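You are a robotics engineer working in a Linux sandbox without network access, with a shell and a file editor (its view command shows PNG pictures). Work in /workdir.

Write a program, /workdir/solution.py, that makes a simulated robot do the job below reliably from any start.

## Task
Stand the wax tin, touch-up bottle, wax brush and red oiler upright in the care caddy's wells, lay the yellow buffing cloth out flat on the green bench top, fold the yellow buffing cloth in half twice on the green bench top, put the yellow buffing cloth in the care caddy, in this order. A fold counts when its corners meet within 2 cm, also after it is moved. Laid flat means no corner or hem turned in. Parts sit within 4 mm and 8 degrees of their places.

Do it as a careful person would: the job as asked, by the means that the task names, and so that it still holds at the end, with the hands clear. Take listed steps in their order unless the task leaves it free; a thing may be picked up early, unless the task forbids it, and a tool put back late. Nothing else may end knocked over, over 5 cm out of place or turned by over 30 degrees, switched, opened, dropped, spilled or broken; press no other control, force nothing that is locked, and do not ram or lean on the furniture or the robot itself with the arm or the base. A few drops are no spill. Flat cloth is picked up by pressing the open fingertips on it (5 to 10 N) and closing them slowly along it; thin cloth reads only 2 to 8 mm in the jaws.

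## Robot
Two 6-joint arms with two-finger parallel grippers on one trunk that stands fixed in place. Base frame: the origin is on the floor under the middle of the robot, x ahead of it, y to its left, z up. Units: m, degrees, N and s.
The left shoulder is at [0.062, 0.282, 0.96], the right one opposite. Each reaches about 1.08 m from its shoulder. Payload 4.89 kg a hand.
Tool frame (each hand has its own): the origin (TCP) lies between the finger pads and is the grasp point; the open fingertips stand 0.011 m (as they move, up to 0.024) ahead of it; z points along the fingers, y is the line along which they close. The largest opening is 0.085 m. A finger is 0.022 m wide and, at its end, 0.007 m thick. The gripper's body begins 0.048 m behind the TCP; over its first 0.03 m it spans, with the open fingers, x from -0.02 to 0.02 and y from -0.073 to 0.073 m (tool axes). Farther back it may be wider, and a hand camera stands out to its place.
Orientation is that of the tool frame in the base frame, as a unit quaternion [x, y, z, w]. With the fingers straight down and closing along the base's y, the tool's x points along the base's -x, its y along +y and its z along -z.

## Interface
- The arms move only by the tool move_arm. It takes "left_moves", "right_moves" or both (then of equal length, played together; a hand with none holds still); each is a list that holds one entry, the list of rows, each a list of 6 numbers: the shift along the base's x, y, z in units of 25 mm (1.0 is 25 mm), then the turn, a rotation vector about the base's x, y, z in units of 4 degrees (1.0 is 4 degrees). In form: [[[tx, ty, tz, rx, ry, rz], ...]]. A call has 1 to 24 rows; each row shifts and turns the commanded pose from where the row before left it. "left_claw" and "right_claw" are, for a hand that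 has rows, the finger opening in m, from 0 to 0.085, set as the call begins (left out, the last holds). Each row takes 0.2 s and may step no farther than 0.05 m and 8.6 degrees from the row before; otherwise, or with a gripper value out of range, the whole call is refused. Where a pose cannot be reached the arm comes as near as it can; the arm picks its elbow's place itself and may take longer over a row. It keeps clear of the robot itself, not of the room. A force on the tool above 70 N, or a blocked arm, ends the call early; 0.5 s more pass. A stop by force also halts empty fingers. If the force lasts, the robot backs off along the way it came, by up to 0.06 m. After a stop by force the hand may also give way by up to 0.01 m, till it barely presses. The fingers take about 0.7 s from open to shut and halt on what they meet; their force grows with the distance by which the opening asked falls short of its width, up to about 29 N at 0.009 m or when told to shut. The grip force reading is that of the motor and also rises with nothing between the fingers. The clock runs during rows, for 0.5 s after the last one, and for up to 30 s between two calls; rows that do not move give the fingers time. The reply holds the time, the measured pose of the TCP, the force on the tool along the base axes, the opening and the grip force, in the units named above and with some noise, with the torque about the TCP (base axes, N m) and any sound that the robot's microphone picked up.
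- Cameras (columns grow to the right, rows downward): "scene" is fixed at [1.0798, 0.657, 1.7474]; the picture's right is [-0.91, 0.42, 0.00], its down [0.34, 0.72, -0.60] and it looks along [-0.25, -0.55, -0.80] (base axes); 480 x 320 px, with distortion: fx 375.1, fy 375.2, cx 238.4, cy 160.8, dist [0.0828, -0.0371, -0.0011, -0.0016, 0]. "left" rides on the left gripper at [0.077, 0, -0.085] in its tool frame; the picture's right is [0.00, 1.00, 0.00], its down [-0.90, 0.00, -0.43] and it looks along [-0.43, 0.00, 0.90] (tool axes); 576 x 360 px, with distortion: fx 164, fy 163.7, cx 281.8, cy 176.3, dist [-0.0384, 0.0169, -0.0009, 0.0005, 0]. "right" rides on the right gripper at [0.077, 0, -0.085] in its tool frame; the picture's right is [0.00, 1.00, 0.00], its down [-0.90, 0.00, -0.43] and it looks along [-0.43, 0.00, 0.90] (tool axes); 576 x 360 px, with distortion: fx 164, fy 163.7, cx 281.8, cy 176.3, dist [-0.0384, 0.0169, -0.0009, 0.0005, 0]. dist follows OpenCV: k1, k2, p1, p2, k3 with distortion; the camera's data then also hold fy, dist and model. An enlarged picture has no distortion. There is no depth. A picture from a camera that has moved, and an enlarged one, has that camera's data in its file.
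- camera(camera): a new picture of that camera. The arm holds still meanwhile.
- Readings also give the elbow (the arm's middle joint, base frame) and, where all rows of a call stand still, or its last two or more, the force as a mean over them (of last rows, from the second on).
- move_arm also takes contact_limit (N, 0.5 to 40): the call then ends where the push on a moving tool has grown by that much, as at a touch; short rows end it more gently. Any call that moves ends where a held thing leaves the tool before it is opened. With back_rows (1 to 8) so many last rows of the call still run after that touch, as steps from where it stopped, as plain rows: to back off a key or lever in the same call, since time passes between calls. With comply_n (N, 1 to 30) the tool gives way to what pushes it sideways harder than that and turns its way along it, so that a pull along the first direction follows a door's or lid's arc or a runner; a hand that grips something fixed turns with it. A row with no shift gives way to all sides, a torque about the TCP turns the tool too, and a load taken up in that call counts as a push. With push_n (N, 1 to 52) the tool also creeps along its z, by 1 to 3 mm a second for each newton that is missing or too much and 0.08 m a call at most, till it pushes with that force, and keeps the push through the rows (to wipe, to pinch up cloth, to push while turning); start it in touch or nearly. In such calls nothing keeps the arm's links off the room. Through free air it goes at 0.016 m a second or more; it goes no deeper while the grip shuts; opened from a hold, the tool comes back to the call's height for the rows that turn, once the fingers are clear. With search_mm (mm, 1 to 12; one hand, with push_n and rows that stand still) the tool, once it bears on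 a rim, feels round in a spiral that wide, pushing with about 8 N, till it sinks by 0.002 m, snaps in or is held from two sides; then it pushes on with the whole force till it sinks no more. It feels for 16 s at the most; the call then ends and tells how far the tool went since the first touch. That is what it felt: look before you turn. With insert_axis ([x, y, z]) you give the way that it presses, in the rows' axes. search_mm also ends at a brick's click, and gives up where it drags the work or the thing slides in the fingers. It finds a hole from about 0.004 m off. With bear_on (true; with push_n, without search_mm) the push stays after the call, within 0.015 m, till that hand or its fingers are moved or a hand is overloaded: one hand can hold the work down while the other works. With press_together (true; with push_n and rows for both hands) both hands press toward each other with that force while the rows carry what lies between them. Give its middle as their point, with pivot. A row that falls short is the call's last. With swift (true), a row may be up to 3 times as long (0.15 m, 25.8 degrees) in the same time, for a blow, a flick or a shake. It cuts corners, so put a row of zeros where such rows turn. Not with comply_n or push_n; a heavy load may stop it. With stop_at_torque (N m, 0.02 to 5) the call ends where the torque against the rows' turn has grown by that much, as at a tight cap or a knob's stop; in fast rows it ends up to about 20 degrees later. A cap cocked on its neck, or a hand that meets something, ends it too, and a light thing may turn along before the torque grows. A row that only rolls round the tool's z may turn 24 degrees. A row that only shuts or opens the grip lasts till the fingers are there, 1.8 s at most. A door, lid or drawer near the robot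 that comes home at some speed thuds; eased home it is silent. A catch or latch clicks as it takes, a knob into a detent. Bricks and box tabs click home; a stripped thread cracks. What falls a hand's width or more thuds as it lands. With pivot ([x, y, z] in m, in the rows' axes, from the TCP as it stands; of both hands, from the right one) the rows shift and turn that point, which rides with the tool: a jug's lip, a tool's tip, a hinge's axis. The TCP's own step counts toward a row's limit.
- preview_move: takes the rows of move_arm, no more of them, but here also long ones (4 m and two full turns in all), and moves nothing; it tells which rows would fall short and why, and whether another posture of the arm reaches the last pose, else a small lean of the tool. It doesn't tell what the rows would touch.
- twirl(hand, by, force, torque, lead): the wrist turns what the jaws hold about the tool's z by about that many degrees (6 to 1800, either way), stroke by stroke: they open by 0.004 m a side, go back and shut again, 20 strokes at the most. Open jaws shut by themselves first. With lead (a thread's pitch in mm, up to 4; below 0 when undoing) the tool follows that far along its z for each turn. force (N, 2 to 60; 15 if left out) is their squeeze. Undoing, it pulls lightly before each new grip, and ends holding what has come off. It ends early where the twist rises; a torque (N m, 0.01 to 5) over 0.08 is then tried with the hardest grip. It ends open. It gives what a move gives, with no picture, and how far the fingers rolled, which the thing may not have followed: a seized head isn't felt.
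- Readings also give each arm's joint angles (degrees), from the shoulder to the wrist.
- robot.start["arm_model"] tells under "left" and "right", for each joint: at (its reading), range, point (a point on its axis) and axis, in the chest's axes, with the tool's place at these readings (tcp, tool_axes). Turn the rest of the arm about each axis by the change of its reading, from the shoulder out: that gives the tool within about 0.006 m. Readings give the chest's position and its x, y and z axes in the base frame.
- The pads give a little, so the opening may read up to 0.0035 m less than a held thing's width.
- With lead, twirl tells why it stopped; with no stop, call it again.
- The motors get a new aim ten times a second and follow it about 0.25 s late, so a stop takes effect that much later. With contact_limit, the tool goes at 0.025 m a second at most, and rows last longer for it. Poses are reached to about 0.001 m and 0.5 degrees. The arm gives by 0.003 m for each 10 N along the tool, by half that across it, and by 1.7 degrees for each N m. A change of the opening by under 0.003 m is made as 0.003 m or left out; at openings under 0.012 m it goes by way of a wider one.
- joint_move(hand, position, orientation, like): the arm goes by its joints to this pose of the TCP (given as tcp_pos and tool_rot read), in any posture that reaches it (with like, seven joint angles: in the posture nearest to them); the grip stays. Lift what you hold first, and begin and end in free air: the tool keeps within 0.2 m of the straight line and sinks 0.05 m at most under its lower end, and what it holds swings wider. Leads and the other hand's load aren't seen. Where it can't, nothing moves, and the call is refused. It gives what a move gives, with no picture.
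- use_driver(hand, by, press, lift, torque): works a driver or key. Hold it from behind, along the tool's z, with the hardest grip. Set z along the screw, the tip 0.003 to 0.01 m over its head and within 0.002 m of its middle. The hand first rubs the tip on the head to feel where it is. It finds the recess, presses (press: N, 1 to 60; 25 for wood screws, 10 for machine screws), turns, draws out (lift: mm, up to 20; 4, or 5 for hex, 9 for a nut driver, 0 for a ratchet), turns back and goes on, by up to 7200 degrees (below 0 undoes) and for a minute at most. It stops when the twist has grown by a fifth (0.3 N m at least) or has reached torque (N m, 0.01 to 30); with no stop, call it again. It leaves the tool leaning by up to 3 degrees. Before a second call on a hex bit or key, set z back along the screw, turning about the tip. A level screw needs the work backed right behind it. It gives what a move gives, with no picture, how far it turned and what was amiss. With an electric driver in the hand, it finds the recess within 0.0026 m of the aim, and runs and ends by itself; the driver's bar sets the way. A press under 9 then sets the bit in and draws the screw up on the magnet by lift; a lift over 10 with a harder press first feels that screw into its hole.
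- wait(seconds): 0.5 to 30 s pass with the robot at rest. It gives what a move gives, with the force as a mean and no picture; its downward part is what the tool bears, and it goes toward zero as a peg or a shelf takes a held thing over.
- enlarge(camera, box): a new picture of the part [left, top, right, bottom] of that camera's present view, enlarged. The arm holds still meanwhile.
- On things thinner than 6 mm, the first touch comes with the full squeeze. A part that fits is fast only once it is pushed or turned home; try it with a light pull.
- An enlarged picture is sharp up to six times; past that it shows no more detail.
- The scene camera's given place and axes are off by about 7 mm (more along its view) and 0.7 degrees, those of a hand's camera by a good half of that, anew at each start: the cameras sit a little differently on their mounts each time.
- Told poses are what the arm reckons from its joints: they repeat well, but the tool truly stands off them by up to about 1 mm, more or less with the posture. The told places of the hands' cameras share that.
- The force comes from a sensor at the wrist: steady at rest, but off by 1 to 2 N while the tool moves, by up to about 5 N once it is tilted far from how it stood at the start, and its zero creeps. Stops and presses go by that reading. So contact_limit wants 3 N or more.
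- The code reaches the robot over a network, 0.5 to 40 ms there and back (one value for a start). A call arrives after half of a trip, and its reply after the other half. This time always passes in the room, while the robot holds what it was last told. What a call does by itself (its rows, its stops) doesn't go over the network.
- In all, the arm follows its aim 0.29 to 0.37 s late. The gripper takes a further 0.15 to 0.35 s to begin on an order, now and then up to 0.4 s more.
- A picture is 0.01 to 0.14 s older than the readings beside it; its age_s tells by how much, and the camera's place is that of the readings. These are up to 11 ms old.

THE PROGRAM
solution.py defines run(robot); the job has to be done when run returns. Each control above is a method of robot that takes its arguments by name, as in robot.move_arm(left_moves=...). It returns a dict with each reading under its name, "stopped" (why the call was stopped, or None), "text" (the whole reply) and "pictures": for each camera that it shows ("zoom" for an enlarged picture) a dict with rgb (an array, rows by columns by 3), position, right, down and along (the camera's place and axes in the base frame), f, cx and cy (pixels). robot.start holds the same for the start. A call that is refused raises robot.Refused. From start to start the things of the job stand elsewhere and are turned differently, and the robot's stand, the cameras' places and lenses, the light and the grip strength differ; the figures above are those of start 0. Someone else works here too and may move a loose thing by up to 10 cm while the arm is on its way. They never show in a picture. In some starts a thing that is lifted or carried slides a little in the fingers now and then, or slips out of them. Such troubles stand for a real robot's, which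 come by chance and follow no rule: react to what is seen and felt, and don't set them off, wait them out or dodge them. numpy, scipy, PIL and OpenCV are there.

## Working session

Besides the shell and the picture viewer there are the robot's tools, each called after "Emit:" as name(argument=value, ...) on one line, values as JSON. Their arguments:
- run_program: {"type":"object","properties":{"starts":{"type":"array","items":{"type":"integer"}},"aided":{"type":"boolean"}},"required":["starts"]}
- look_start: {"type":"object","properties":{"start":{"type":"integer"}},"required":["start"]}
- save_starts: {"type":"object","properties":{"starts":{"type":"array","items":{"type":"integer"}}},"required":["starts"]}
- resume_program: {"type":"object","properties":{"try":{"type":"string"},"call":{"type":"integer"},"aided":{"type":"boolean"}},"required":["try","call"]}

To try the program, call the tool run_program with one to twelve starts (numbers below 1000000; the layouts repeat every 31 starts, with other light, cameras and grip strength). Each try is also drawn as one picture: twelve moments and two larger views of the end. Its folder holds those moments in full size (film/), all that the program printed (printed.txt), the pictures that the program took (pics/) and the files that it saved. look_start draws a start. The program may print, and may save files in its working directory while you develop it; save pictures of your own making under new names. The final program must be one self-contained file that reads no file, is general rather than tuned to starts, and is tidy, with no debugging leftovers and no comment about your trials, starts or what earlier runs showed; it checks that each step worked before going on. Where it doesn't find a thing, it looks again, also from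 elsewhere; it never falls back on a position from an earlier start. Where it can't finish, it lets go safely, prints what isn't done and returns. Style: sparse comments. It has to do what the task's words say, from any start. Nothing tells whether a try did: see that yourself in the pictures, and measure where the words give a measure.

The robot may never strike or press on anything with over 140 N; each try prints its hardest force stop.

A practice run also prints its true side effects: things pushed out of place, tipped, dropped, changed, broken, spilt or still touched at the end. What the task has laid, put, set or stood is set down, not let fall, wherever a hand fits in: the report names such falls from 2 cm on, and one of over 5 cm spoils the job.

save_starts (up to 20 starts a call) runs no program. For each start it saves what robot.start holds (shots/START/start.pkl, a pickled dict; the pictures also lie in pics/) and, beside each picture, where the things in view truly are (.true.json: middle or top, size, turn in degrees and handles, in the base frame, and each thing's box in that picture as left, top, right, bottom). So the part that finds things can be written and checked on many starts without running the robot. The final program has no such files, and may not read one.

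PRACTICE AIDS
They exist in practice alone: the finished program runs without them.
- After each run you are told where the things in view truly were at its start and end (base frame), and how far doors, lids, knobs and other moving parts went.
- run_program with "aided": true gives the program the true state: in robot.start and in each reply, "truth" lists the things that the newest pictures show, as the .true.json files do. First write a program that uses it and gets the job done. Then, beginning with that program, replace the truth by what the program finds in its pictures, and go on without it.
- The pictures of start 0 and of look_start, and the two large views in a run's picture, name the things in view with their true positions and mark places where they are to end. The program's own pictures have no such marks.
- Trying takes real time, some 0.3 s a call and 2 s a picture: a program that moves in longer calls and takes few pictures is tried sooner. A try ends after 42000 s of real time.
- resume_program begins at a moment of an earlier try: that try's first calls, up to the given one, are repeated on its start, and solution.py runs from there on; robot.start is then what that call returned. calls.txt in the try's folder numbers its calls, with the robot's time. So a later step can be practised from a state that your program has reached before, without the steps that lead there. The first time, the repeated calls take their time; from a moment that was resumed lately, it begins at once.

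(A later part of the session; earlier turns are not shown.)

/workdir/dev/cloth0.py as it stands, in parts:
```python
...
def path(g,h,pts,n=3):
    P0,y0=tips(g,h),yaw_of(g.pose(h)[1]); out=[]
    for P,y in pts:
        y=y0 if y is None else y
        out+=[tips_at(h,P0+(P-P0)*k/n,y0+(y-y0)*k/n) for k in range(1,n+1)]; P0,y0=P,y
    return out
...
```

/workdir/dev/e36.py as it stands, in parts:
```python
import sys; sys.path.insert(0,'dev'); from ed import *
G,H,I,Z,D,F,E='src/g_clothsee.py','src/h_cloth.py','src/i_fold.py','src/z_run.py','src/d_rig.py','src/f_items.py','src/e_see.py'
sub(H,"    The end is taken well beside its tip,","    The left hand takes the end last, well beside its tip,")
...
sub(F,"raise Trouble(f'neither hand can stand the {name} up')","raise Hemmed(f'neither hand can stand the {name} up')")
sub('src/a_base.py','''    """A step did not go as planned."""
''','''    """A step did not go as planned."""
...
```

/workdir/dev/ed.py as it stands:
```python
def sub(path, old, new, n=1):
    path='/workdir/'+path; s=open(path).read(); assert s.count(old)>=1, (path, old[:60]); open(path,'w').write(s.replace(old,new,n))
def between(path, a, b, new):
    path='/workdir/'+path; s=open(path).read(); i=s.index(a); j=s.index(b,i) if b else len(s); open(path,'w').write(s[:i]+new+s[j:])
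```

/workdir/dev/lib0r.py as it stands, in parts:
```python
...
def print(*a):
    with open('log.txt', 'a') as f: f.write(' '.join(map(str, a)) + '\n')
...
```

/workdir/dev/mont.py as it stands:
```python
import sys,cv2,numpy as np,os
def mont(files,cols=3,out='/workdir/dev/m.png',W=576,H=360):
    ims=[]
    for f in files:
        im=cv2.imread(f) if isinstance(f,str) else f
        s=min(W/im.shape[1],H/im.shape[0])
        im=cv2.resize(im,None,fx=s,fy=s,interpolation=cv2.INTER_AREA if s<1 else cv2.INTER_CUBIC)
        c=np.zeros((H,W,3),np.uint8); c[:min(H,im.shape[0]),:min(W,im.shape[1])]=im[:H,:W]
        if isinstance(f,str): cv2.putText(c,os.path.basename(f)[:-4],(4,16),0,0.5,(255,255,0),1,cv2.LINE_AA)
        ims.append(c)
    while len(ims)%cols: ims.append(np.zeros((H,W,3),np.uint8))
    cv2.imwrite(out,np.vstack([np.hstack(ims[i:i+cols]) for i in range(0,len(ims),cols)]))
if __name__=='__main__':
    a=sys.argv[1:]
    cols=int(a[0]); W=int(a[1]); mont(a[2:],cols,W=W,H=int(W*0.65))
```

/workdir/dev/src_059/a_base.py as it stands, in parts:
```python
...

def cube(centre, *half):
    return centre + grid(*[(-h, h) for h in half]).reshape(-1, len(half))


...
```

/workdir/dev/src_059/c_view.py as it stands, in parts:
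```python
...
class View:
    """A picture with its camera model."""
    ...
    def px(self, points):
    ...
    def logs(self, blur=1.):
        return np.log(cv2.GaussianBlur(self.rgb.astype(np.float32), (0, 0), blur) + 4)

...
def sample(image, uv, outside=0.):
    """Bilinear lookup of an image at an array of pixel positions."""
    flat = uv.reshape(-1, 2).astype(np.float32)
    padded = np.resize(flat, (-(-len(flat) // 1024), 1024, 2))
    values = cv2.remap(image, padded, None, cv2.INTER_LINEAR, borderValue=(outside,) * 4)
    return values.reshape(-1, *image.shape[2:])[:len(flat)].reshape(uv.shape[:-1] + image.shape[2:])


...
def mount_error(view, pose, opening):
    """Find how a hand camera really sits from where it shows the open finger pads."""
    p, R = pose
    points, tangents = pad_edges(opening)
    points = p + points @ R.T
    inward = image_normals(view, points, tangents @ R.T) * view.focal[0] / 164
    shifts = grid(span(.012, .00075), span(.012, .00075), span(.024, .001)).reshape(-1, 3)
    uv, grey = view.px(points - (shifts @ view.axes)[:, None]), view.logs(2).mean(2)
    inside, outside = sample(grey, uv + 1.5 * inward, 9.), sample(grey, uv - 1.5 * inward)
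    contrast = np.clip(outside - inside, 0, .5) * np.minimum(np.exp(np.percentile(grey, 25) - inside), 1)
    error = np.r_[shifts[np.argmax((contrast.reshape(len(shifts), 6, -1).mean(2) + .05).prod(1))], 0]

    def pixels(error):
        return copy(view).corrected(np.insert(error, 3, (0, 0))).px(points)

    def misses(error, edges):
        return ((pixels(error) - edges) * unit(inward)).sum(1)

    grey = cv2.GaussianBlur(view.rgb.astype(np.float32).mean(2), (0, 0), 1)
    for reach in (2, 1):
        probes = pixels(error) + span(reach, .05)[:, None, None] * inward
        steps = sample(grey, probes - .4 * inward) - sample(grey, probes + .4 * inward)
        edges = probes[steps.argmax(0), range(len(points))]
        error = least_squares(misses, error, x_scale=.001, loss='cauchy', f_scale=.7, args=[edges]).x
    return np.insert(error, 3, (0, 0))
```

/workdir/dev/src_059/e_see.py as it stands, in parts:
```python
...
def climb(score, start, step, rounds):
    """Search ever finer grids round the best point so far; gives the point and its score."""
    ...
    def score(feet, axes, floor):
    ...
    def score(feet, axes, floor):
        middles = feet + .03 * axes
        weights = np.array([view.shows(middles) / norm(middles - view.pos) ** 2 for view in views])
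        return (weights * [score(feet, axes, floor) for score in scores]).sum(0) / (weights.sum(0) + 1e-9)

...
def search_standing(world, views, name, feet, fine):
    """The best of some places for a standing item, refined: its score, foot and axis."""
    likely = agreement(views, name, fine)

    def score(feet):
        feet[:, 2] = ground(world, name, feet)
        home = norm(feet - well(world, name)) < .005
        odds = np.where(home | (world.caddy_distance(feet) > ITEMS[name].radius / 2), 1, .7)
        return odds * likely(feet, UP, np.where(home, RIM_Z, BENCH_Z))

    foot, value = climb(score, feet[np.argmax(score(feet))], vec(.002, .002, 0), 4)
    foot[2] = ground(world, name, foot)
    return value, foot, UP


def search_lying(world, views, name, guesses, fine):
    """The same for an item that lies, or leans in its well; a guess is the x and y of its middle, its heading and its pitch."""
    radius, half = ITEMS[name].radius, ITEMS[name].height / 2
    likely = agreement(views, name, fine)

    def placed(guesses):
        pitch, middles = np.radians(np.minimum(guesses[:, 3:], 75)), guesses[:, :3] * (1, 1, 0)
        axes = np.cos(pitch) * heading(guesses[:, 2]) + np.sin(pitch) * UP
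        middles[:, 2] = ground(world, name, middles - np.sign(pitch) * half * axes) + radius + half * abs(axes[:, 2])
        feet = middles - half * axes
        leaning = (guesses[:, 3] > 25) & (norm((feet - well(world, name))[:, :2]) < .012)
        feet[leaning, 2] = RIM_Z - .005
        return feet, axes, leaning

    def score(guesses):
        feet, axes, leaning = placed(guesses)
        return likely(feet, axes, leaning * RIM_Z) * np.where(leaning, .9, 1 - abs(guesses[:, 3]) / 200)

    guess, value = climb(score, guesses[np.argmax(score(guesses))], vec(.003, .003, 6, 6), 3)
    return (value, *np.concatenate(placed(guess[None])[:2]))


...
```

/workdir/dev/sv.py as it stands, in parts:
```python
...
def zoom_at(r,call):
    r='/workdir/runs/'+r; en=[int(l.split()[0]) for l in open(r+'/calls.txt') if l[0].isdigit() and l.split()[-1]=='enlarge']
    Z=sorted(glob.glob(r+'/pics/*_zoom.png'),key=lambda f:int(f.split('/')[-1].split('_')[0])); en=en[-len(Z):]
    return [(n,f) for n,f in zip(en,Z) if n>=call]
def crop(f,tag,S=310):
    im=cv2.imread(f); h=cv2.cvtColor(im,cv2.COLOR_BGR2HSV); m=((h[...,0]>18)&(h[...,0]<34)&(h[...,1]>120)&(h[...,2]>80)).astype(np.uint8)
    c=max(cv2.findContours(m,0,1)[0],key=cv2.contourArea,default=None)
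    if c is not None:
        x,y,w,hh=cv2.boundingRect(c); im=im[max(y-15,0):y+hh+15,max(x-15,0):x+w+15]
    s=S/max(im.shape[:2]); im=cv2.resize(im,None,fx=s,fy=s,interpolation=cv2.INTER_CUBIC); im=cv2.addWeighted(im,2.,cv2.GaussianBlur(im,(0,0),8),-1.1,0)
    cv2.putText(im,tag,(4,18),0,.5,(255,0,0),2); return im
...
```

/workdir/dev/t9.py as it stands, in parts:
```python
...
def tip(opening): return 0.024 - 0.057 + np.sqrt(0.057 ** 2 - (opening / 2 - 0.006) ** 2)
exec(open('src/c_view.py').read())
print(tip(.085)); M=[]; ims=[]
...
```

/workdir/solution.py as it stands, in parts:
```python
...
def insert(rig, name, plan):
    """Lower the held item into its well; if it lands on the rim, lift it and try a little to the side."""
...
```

```bash
cd /workdir; cat dev/calall.py | head -40; cat runs/060_start248/pics/002_zoom.json; df -h /workdir | tail -1; ls runs/060_start246/pics | wc -l
```

```text
import sys,json,glob,pickle,time,os; sys.path.insert(0,'/workdir')
import numpy as np, cv2
from solution import *
from multiprocessing import Pool
cv2.setNumThreads(1)
def mount2(view, pose, opening):
    p, R = pose
    points, tangents = pad_edges(opening)
    points = p + points @ R.T
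    normals = image_normals(view, points, tangents @ R.T)
    pixel = view.focal[0] / 164

    def contrast(shifts, roll, grey, width):
        moved = view.pos + (points - view.pos - shifts[..., None, :] @ view.axes) @ turn(view.axes[2], roll)
        uv = view.px(moved)
        step = sample(grey, uv - normals * width) - sample(grey, uv + normals * width)
        return np.clip(step, -.2, .8)

    shifts = grid(span(.012, .00075), span(.012, .00075), span(.027, .0015)).reshape(-1, 3)
    start = shifts[np.argmax(contrast(shifts, 0, view.logs(.7 * pixel).mean(2), 1.5 * pixel).mean(-1))]
    grey = cv2.GaussianBlur(view.rgb.astype(np.float32).mean(2), (0, 0), .8)
    grey /= 2 * np.median(grey)
    best = minimize(lambda x: .002 * x[3] ** 2 - contrast(x[:3] / 1000, x[3], grey, 1.).mean(), np.r_[start * 1000, 0],
                    method='Powell', options=dict(xtol=.02, ftol=1e-4))
    c=contrast(best.x[:3]/1000,best.x[3],view.logs(1.).mean(2),2.5)
    return np.r_[best.x[:3] / 1000, 0, 0, np.radians(best.x[3])], (c>.15).mean(), -best.fun
def job(a):
    d,n=a
    try:
        j=json.load(open(d+'/pics/%03d_zoom.json'%n)); j['rgb']=cv2.imread(d+'/pics/%03d_zoom.png'%n)[...,::-1].copy()
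    except Exception: return None
    v=View(j)
    R=(np.linalg.inv(vec((0, 1, 0), (-.903, 0, -.43), (-.43, 0, .903)))@v.axes).T
    R=np.diag([-1.,1,-1])
    p=v.pos-R@(.077,0,-.085)
    s=d.split('start')[1]
    if os.path.exists('shots/%s/start.pkl'%s): p=np.array(pickle.load(open('shots/%s/start.pkl'%s,'rb'))[('left','right')[n-1]+'_tcp_pos'])
    t=time.time(); m,q,f=mount2(v,(p,R),.085); t=time.time()-t
    o=mount_error(v,(p,R),.085)
    return d,n,(m*1000).round(1),round(q,2),round(f,2),round(float(norm((m-o)[:3])*1000),1),round(t,1)
{"position": [0.5262, 0.2957, 1.1797], "right": [0.0001, 1.0, -0.0017], "down": [0.9034, 0.0006, 0.4289], "along": [0.4289, -0.0016, -0.9034], "f": 347.0, "cx": 287.9, "cy": 52.6, "age_s": 0.102}/dev/vda        252G  9.8G   72G  12% /
696
```

```bash
cd /workdir; cp solution.py dev/final_060.py; python3 - <<'EOF'
import sys; sys.path.insert(0,'dev')
from ed import *
sub('src/a_base.py', """def cube(centre, *half):""", """def in_batches(score, *arrays):
    \"\"\"Score many candidates a few at a time, which spares memory.\"\"\"
    return np.concatenate([score(*[a[i:i + 1000] for a in arrays]) for i in range(0, len(arrays[0]), 1000)])


def cube(centre, *half):""")
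between('src/c_view.py', "    uv, grey = view.px(points - (shifts @ view.axes)[:, None]), view.logs(2).mean(2)", "    def pixels(error):", """    logs = view.logs(2).mean(2)
    dark = np.percentile(logs, 25)

    def contrast(shifts):
        uv = view.px(points - (shifts @ view.axes)[:, None])
        inside, outside = sample(logs, uv + 1.5 * inward, 9.), sample(logs, uv - 1.5 * inward)
        steps = np.clip(outside - inside, 0, .5) * np.minimum(np.exp(dark - inside), 1)
        return (steps.reshape(len(shifts), 6, -1).mean(2) + .05).prod(1)

""")
sub('src/c_view.py', "    grey = cv2.GaussianBlur(view.rgb.astype(np.float32).mean(2), (0, 0), 1)\n", "    error = np.r_[shifts[np.argmax(in_batches(contrast, shifts))], 0]\n    grey = cv2.GaussianBlur(view.rgb.astype(np.float32).mean(2), (0, 0), 1)\n")
sub('src/e_see.py', "climb(score, feet[np.argmax(score(feet))]", "climb(score, feet[np.argmax(in_batches(score, feet))]")
sub('src/e_see.py', "climb(score, guesses[np.argmax(score(guesses))]", "climb(score, guesses[np.argmax(in_batches(score, guesses))]")
sub('src/a_base.py', """def in_batches(score, *arrays):
    \"\"\"Score many candidates a few at a time, which spares memory.\"\"\"
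    return np.concatenate([score(*[a[i:i + 1000] for a in arrays]) for i in range(0, len(arrays[0]), 1000)])
""", """def best_of(score, candidates):
    \"\"\"The candidate with the highest score; they are scored in batches to spare memory.\"\"\"
    return candidates[np.argmax(np.concatenate([score(candidates[i:i + 1000]) for i in range(0, len(candidates), 1000)]))]
""")
sub('src/c_view.py', "shifts[np.argmax(in_batches(contrast, shifts))]", "best_of(contrast, shifts)")
sub('src/e_see.py', "feet[np.argmax(in_batches(score, feet))]", "best_of(score, feet)")
sub('src/e_see.py', "guesses[np.argmax(in_batches(score, guesses))]", "best_of(score, guesses)")
EOF
sed -n '/^def mount_error/,$p' src/c_view.py; bash dev/final.sh
cat > dev/mem.py <<'EOF'
import sys,json,time,tracemalloc,importlib.util,numpy as np,cv2,resource
def load(p):
    s=importlib.util.spec_from_file_location('m',p); m=importlib.util.module_from_spec(s); s.loader.exec_module(m); return m
m=load(sys.argv[1])
print('base rss MB',resource.getrusage(0).ru_maxrss//1024)
def view(d,n):
    j=json.load(open(d+'/pics/%03d_zoom.json'%n)); j['rgb']=cv2.imread(d+'/pics/%03d_zoom.png'%n)[...,::-1].copy(); return m.View(j)
for d,n in (('runs/060_start248',2),('runs/060_start245',11),('runs/060_start247',11)):
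    v=view(d,n); R=np.diag([-1.,1,-1]); p=v.pos-R@(.077,0,-.085)
    t=time.time(); e=m.mount_error(v,(p,R),.085)
    print(d,(e*1000).round(2),'%.1fs'%(time.time()-t),'peak rss MB',resource.getrusage(0).ru_maxrss//1024)
EOF
python3 dev/mem.py dev/final_060.py; python3 dev/mem.py solution.py
```

```text
def mount_error(view, pose, opening):
    """Find how a hand camera really sits from where it shows the open finger pads."""
    p, R = pose
    points, tangents = pad_edges(opening)
    points = p + points @ R.T
    inward = image_normals(view, points, tangents @ R.T) * view.focal[0] / 164
    shifts = grid(span(.012, .00075), span(.012, .00075), span(.024, .001)).reshape(-1, 3)
    logs = view.logs(2).mean(2)
    dark = np.percentile(logs, 25)

    def contrast(shifts):
        uv = view.px(points - (shifts @ view.axes)[:, None])
        inside, outside = sample(logs, uv + 1.5 * inward, 9.), sample(logs, uv - 1.5 * inward)
        steps = np.clip(outside - inside, 0, .5) * np.minimum(np.exp(dark - inside), 1)
        return (steps.reshape(len(shifts), 6, -1).mean(2) + .05).prod(1)

    def pixels(error):
        return copy(view).corrected(np.insert(error, 3, (0, 0))).px(points)

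    def misses(error, edges):
        return ((pixels(error) - edges) * unit(inward)).sum(1)

    error = np.r_[best_of(contrast, shifts), 0]
    grey = cv2.GaussianBlur(view.rgb.astype(np.float32).mean(2), (0, 0), 1)
    for reach in (2, 1):
        probes = pixels(error) + span(reach, .05)[:, None, None] * inward
        steps = sample(grey, probes - .4 * inward) - sample(grey, probes + .4 * inward)
        edges = probes[steps.argmax(0), range(len(points))]
        error = least_squares(misses, error, x_scale=.001, loss='cauchy', f_scale=.7, args=[edges]).x
    return np.insert(error, 3, (0, 0))
 2052 12462 94978 solution.py
base rss MB 90
runs/060_start248 [-0.13 -2.39 -2.28  0.    0.   10.72] 0.7s peak rss MB 680
runs/060_start245 [-1.3   1.35 -1.15  0.    0.   -1.97] 0.3s peak rss MB 685
runs/060_start247 [-2.03 -3.75 -2.75  0.    0.    5.16] 0.3s peak rss MB 685
base rss MB 91
runs/060_start248 [-0.13 -2.39 -2.28  0.    0.   10.72] 0.4s peak rss MB 110
runs/060_start245 [-1.3   1.35 -1.15  0.    0.   -1.97] 0.4s peak rss MB 112
runs/060_start247 [-2.03 -3.75 -2.75  0.    0.    5.16] 0.4s peak rss MB 113
```

```bash
cd /workdir; cat dev/ends.py dev/lastz.py dev/overview.py | head -80
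```

```text
import sys,glob,json; sys.path.insert(0,'/workdir'); sys.path.insert(0,'/workdir/dev')
import cv2, numpy as np
from mont import mont
ims=[]
for r in sorted(glob.glob('/workdir/runs/%s_start*'%sys.argv[1])):
    f=sorted(glob.glob(r+'/pics/*_zoom.png'),key=lambda f:int(f.split('/')[-1].split('_')[0]))[-1]
    im=cv2.imread(f); h=cv2.cvtColor(im,cv2.COLOR_BGR2HSV); m=((h[...,0]>18)&(h[...,0]<34)&(h[...,1]>120)&(h[...,2]>80)).astype(np.uint8)
    c=max(cv2.findContours(m,0,1)[0],key=cv2.contourArea,default=None)
    if c is not None:
        x,y,w,hh=cv2.boundingRect(c); im=im[max(y-40,0):y+hh+40,max(x-40,0):x+w+40]
    s=310/max(im.shape[:2]); im=cv2.resize(im,None,fx=s,fy=s,interpolation=cv2.INTER_CUBIC); im=cv2.addWeighted(im,2.2,cv2.GaussianBlur(im,(0,0),8),-1.2,0)
    cv2.putText(im,r.split('start')[-1],(4,18),0,.6,(255,0,0),2); ims.append(im)
mont(ims,6,W=310,H=310)
import sys; sys.path.insert(0,'/workdir/dev')
from sv import *
ims=[]
for a in sys.argv[2:]:
    Z=zoom_at(a.replace('_','_start'),0)[-int(sys.argv[1]):]
    ims+=[crop(f,'%s@%d'%(a[-3:],n),370) for n,f in Z]
mont(ims+[0*ims[0]]*(-len(ims)%5),5,W=370,H=370)
import json,pickle,numpy as np,cv2
ims=[]
for s in range(31):
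    st=pickle.load(open(f'shots/{s}/start.pkl','rb'))
    T={}
    for c in ['scene','left','right']:
        for t in json.load(open(f'shots/{s}/pics/000_{c}.true.json'))['things']:
            T[(t['name'],'top' in t)]=t
    print('---',s,st['left_tcp_pos'],st['right_tcp_pos'],st['pictures']['scene']['position'],st['chest position'])
    for k,t in T.items():
        t=dict(t);t.pop('box',None);n=t.pop('name')
        if n.startswith('yellow'): print('  ',n,t['centre'],t['top_z'],t['own_corners'],t['lies_open'])
        else: print('  ',n,t.get('centre',t.get('top')),t['size'],t['yaw'],t.get('tilt'))
    im=st['pictures']['scene']['rgb'].copy()
    cv2.putText(im,str(s),(5,25),0,0.8,(255,0,0),2)
    ims.append(im)
ims.append(np.zeros_like(ims[0]))
for k in range(2):
    g=np.vstack([np.hstack(ims[k*16+r*4:k*16+r*4+4]) for r in range(4)])
    cv2.imwrite(f'dev/scenes{k}.png',g[...,::-1])
```

```bash
cd /workdir; python3 dev/ends.py 060; cp dev/m.png dev/m0.png; cat dev/sv.py; cat dev/steps.py | head -30
```

```text
import sys,glob; sys.path.insert(0,'/workdir/dev')
import cv2, numpy as np
from mont import mont
def zoom_at(r,call):
    r='/workdir/runs/'+r; en=[int(l.split()[0]) for l in open(r+'/calls.txt') if l[0].isdigit() and l.split()[-1]=='enlarge']
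    Z=sorted(glob.glob(r+'/pics/*_zoom.png'),key=lambda f:int(f.split('/')[-1].split('_')[0])); en=en[-len(Z):]
    return [(n,f) for n,f in zip(en,Z) if n>=call]
def crop(f,tag,S=310):
    im=cv2.imread(f); h=cv2.cvtColor(im,cv2.COLOR_BGR2HSV); m=((h[...,0]>18)&(h[...,0]<34)&(h[...,1]>120)&(h[...,2]>80)).astype(np.uint8)
    c=max(cv2.findContours(m,0,1)[0],key=cv2.contourArea,default=None)
    if c is not None:
        x,y,w,hh=cv2.boundingRect(c); im=im[max(y-15,0):y+hh+15,max(x-15,0):x+w+15]
    s=S/max(im.shape[:2]); im=cv2.resize(im,None,fx=s,fy=s,interpolation=cv2.INTER_CUBIC); im=cv2.addWeighted(im,2.,cv2.GaussianBlur(im,(0,0),8),-1.1,0)
    cv2.putText(im,tag,(4,18),0,.5,(255,0,0),2); return im
if __name__=='__main__':
    ims=[]
    for a in sys.argv[1:]:
        r,step,k,idx=a.split(':'); r=r.replace('_','_start'); call=int([l.split()[2] for l in open('/workdir/runs/%s/log.txt'%r) if l.startswith('STEP '+step)][int(k)])
        Z=zoom_at(r,call); ims+=[crop(Z[int(i)][1],'%s@%d'%(r[-3:],Z[int(i)][0])) for i in idx.split(',')]
    mont(ims+[0*ims[0]]*(-len(ims)%6),6,W=310,H=310)
import sys,glob,json,re; sys.path.insert(0,'/workdir')
from solution import *
def steps(run,names,hand='left'):
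    for r in sorted(glob.glob('/workdir/runs/%s_start*'%run)):
        calls=[l.split() for l in open(r+'/calls.txt') if l[0].isdigit()]
        en=[int(c[0]) for c in calls if c[-1]=='enlarge']
        Z=sorted(glob.glob(r+'/pics/*_zoom.png'),key=lambda f:int(f.split('/')[-1].split('_')[0]))
        L=open(r+'/log.txt').read().split('\n')
        m=[vec(*map(float,re.search(r'\[(.*)\]',l).group(1).split()))/1000 for l in L if l.startswith('mount '+hand)]
        if len(Z)!=len(en) or not m: print('skip',r,len(Z),len(en)); continue
        C=None
        for i,l in enumerate(L):
            if l.startswith('   cloth'): s=l.strip(); C=np.array(eval(s[6:s.index(']]')+2]))/1000+(0,0,.74)
            w=l.split()
            if w and w[0]=='STEP' and w[1] in names and int(w[2]) in en:
                f=Z[en.index(int(w[2]))]; d=json.load(open(f[:-4]+'.json')); d['rgb']=cv2.imread(f)[...,::-1]; v=View(d)
                T=v.tints().reshape(-1,3); v.green=np.median(T[(T[:,0]<-.1)&(T[:,1]<-.02)&(T[:,1]>-.4)&(T[:,2]>3.6)],0)
                yield r.split('/')[-1].replace('_start','_'),w[1],int(w[2]),v.corrected(m[-1]),C,L[i:],m[-1],f
```

View /workdir/dev/m0.png

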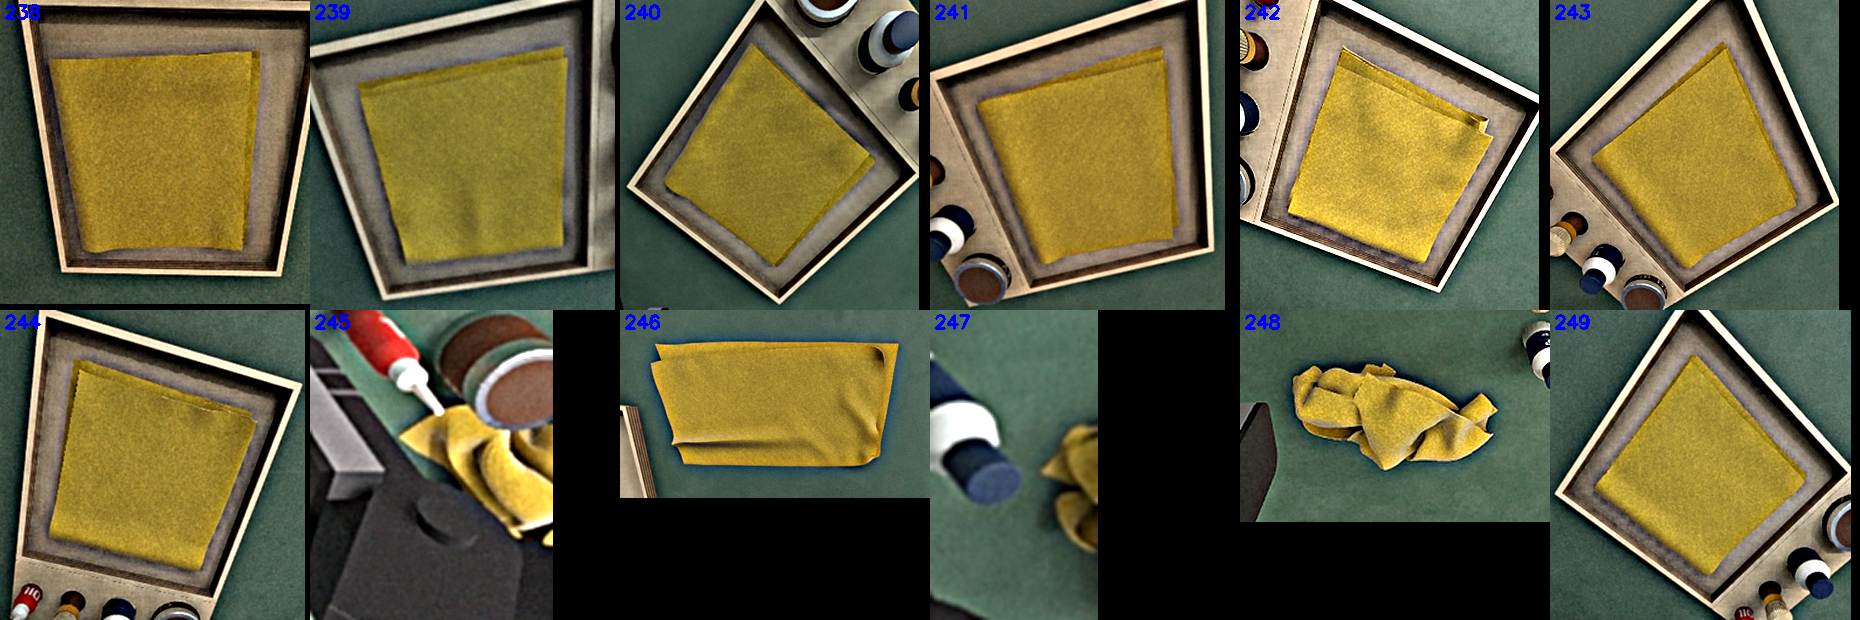

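```bash
cd /workdir; cat > dev/folds.py <<'EOF'
import sys,json; sys.path.insert(0,'/workdir/dev'); sys.path.insert(0,'/workdir')
from sv import *
import solution as S
def timeline(r):
    out=[]
    for n,f in zoom_at(r,0):
        d=json.load(open(f[:-4]+'.json')); out.append((n,f,d))
    return out
def attempts(r):
    T=timeline(r)
    # true_up: two successive surveys with the camera turned by +-90
    side=[abs(d['right'][0])>.9 and d['position'][2]>1.05 and d['along'][2]<-.8 for n,f,d in T]
    return T,[i for i in range(len(T)-1) if side[i] and side[i+1] and T[i][2]['right'][0]*T[i+1][2]['right'][0]<0 and T[i+1][0]-T[i][0]<6 and T[i][0]>100]
if __name__=='__main__':
    ims=[]; K=int(sys.argv[1])
    for a in sys.argv[2:]:
        T,A=attempts(a.replace('_','_start')); print(a,[T[i][0] for i in A],T[-1][0])
        for i in A:
            row=[t for t in T[i+2:i+30] if t[2]['position'][2]>1.03][:K]
            ims+=[crop(f,'%s@%d'%(a[-3:],n),190) for n,f,d in row]; ims+=[0*ims[0]]*(K-len(row))
    mont(ims,K,W=190,H=175)
EOF
python3 dev/folds.py 10 060_246
```

```text
060_246 [326, 875, 1110, 1407, 1766, 2191] 2217
```

View /workdir/dev/m.png

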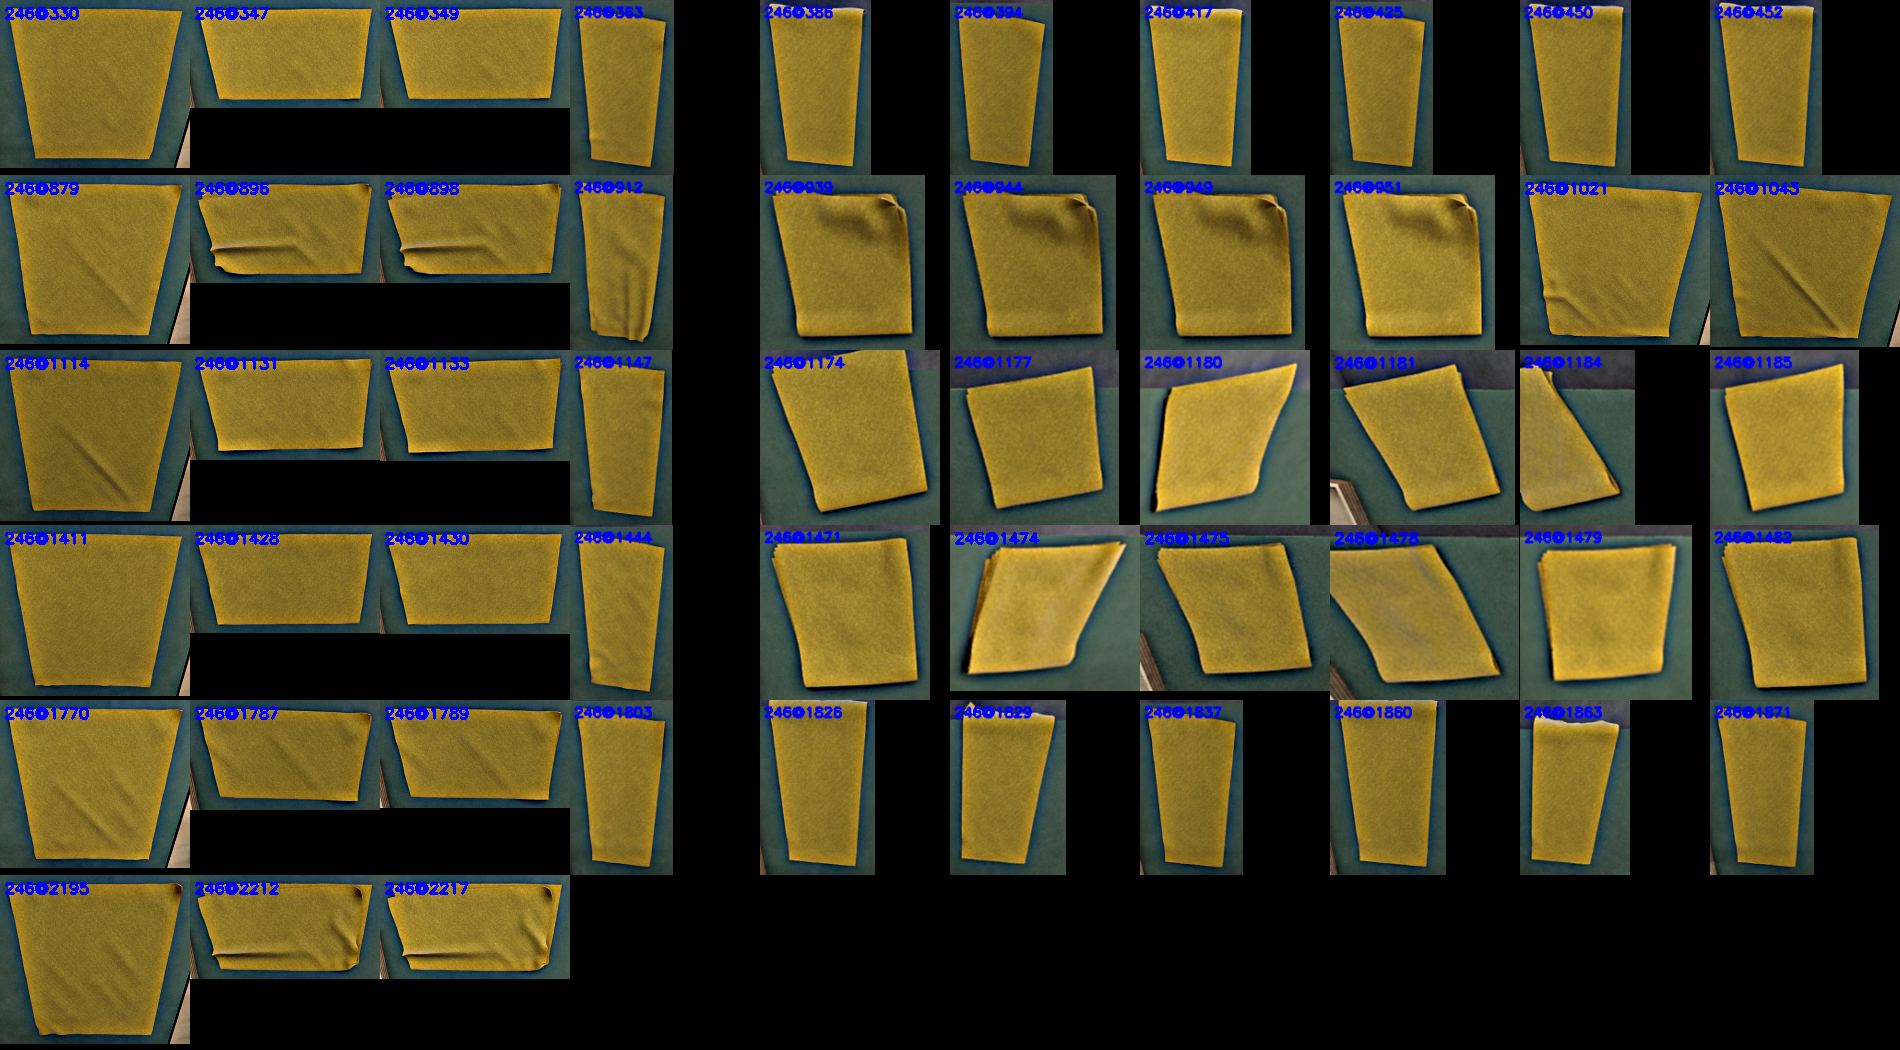

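```bash
cd /workdir; head -3 runs/060_start246/calls.txt | cut -c1-200; for r in 363,386 394,417 425,450 1803,1829 1837,1863 1147,1174; do echo "-- $r"; awk -v a=${r%,*} -v b=${r#*,} '$1+0>=a && $1+0<=b {printf "%s(%.1f) ", substr($4,1,4), $2-p} {p=$2}' runs/060_start246/calls.txt; echo; done
python3 - <<'EOF'
import sys; sys.path.insert(0,'/workdir/dev')
from folds import *
T=timeline('060_start246')
ims=[]
for a,b in ((364,385),(395,416),(426,449),(1804,1825),(1838,1859),(1186,1260),(1483,1560)):
    ims+=[crop(f,'@%d'%n,230) for n,f,d in T if a<=n<=b]
mont(ims+[0*ims[0]]*(-len(ims)%8),8,W=230,H=230)
EOF
```

```text
1 1.6 s move_arm
2 1.6 s enlarge
3 3.0 s move_arm
-- 363,386
enla(0.0) move(3.1) move(2.3) move(2.1) move(1.9) move(1.2) move(1.5) move(2.0) move(1.3) enla(0.0) move(2.1) move(3.2) move(2.3) move(1.1) move(1.3) move(1.9) move(2.3) move(1.2) move(3.7) move(2.3) move(1.3) move(3.9) move(3.1) enla(0.0) 
-- 394,417
enla(0.0) move(3.1) move(2.3) move(1.2) move(1.8) move(1.3) move(1.4) move(2.1) move(1.3) enla(0.0) move(1.8) move(3.1) move(2.3) move(1.2) move(1.3) move(1.8) move(2.1) move(1.3) move(3.7) move(2.0) move(1.3) move(3.9) move(3.1) enla(0.0) 
-- 425,450
enla(0.0) move(3.1) move(2.3) move(1.2) move(1.8) move(1.3) move(1.4) move(2.1) move(1.3) enla(0.0) move(1.7) move(3.0) move(2.3) move(1.2) move(1.3) move(1.8) move(2.1) move(1.3) move(3.7) move(2.0) move(1.3) move(4.0) move(1.5) move(1.5) move(4.1) enla(0.0) 
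-- 1803,1829
enla(0.0) move(3.1) move(2.3) move(1.1) move(1.9) move(1.3) move(1.4) move(2.1) move(1.2) enla(0.0) move(1.9) move(3.1) move(2.3) move(1.2) move(1.5) move(1.8) move(2.1) move(1.3) move(3.7) move(2.1) move(1.2) move(4.0) move(3.5) enla(0.0) came(0.0) move(1.3) enla(0.0) 
-- 1837,1863
enla(0.0) move(3.1) move(2.3) move(1.1) move(1.9) move(1.3) move(1.4) move(2.1) move(1.2) enla(0.0) move(1.9) move(3.1) move(2.3) move(1.2) move(1.3) move(1.9) move(2.4) move(1.3) move(3.7) move(2.3) move(1.4) move(4.0) move(3.1) enla(0.0) came(0.0) move(1.4) enla(0.0) 
-- 1147,1174
enla(0.0) move(4.0) move(2.3) move(1.2) move(1.9) move(1.2) move(1.4) move(2.1) move(1.3) enla(0.0) move(2.1) move(3.2) move(2.3) move(1.1) move(1.3) move(1.9) move(4.9) move(5.3) enla(0.0) enla(0.0) move(3.7) move(1.7) move(2.1) move(0.8) move(3.7) move(0.9) move(3.1) enla(0.0) 
```

View /workdir/dev/m.png

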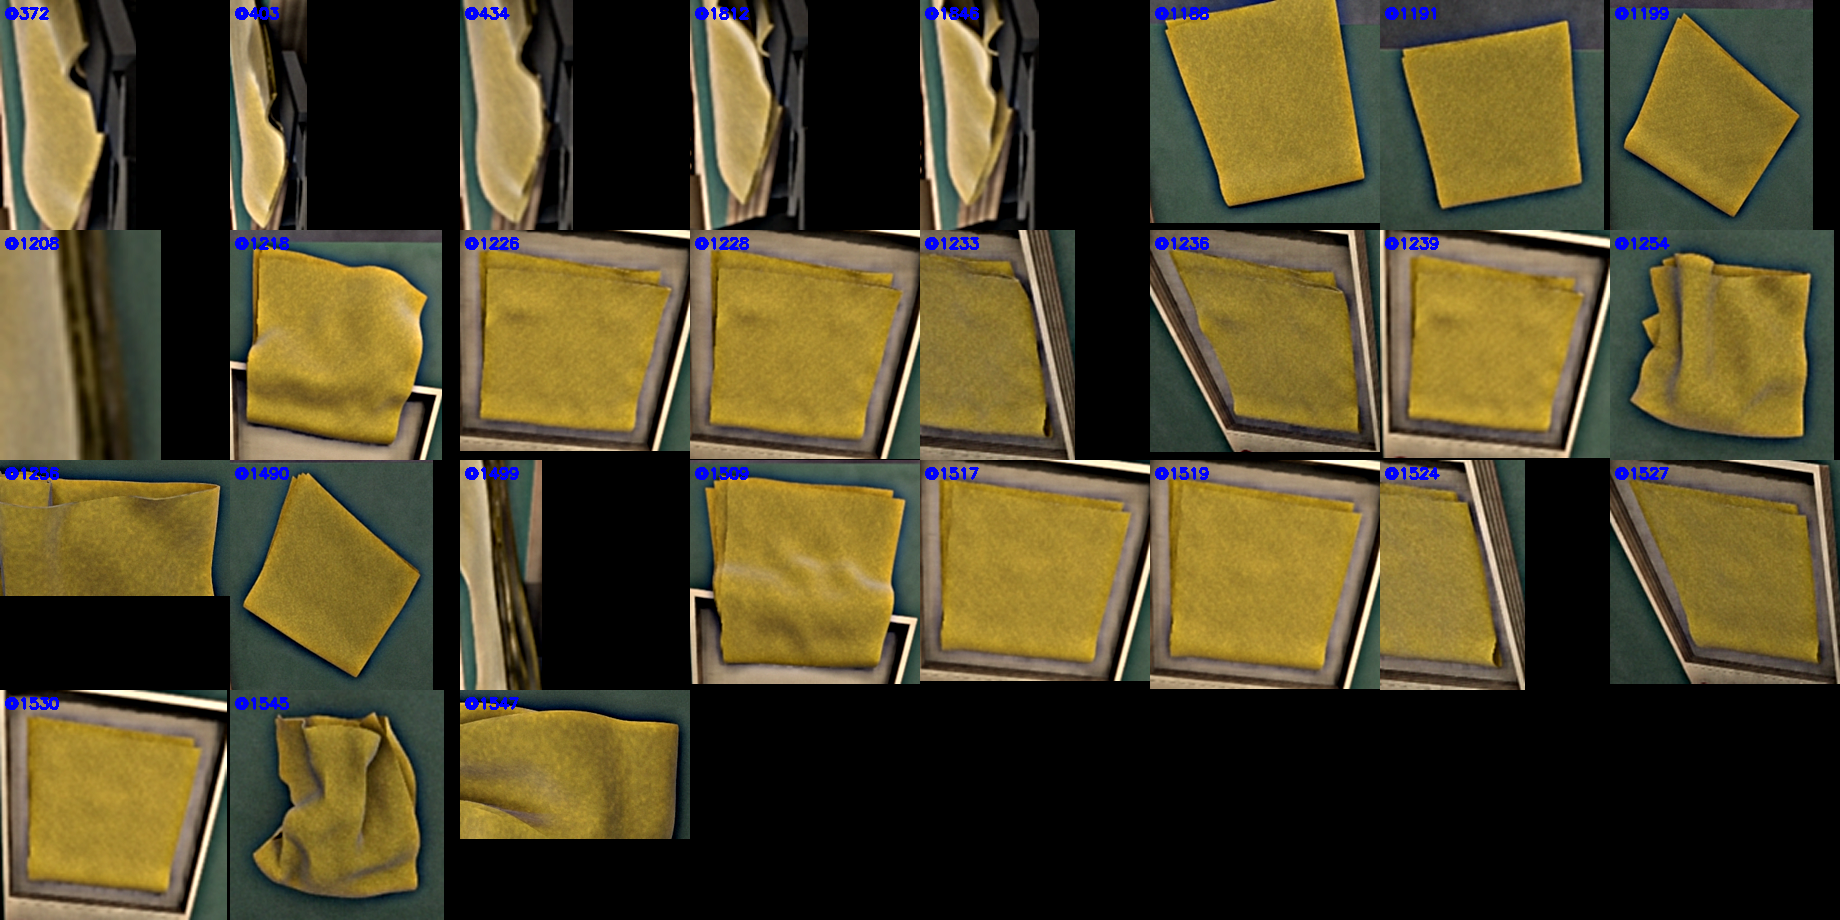

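```bash
cd /workdir; python3 - <<'EOF'
import sys; sys.path.insert(0,'/workdir/dev')
from folds import *
for s in (238,239,240,241,242,243,244,249):
    T,A=attempts('060_start%d'%s); print(s,[T[i][0] for i in A],T[-1][0])
for s in range(226,238):
    T,A=attempts('057_start%d'%s); print(s,[T[i][0] for i in A],T[-1][0])
EOF
grep -h "level grip" runs/05[59]_start*/log.txt | awk '{printf "%s ", $3*1000}'; echo; grep -h -B1 "not in the" runs/05[059]_start*/log.txt | grep -A1 "level grip" | head -20; python3 dev/folds.py 10 060_238 060_239 060_241 060_249
```

```text
238 [314, 594, 1146] 1258
239 [422, 1013] 1128
240 [403] 516
241 [561, 852] 964
242 [253, 570] 682
243 [315, 528] 643
244 [273, 583] 695
249 [429, 654, 1193, 1480, 1978] 2090
226 [366] 479
227 [830] 940
228 [479, 735, 1036] 1146
229 [263] 373
230 [294, 538, 937, 1246] 1356
231 [799] 909
232 [409] 519
233 [] 26
234 [268] 378
235 [341] 451
236 [534] 647
237 [499] 618
2.4 4.8 2.4 4.4 4 2.4 2.4 4.4 2.3 2.3 4 2.8 2.4 2.3 2.3 4.3 2.4 2.4 3.8 2.5 3.1 3.9 2.7 4.8 4.4 2.4 2.4 4.3 2.9 13.7 2.5 2.5 4 2.8 2.4 4.3 2.8 2.4 4.3 2.8 2.4 4.4 2.8 2.4 4.4 2.5 3.1 4 2.4 4.1 2.4 4.3 2.9 11.6 4.3 2.9 2.3 4.3 2.4 2.4 4.3 2.4 2.4 4.3 2.9 4.4 4.4 2.9 3.2 4.4 2.9 2.5 4.4 2.9 2.5 4.4 2.3 2.3 4 2.3 2.3 4 2.5 2.8 2.5 2.8 3.9 
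060_238 [314, 594, 1146] 1258
060_239 [422, 1013] 1128
060_241 [561, 852] 964
060_249 [429, 654, 1193, 1480, 1978] 2090
```

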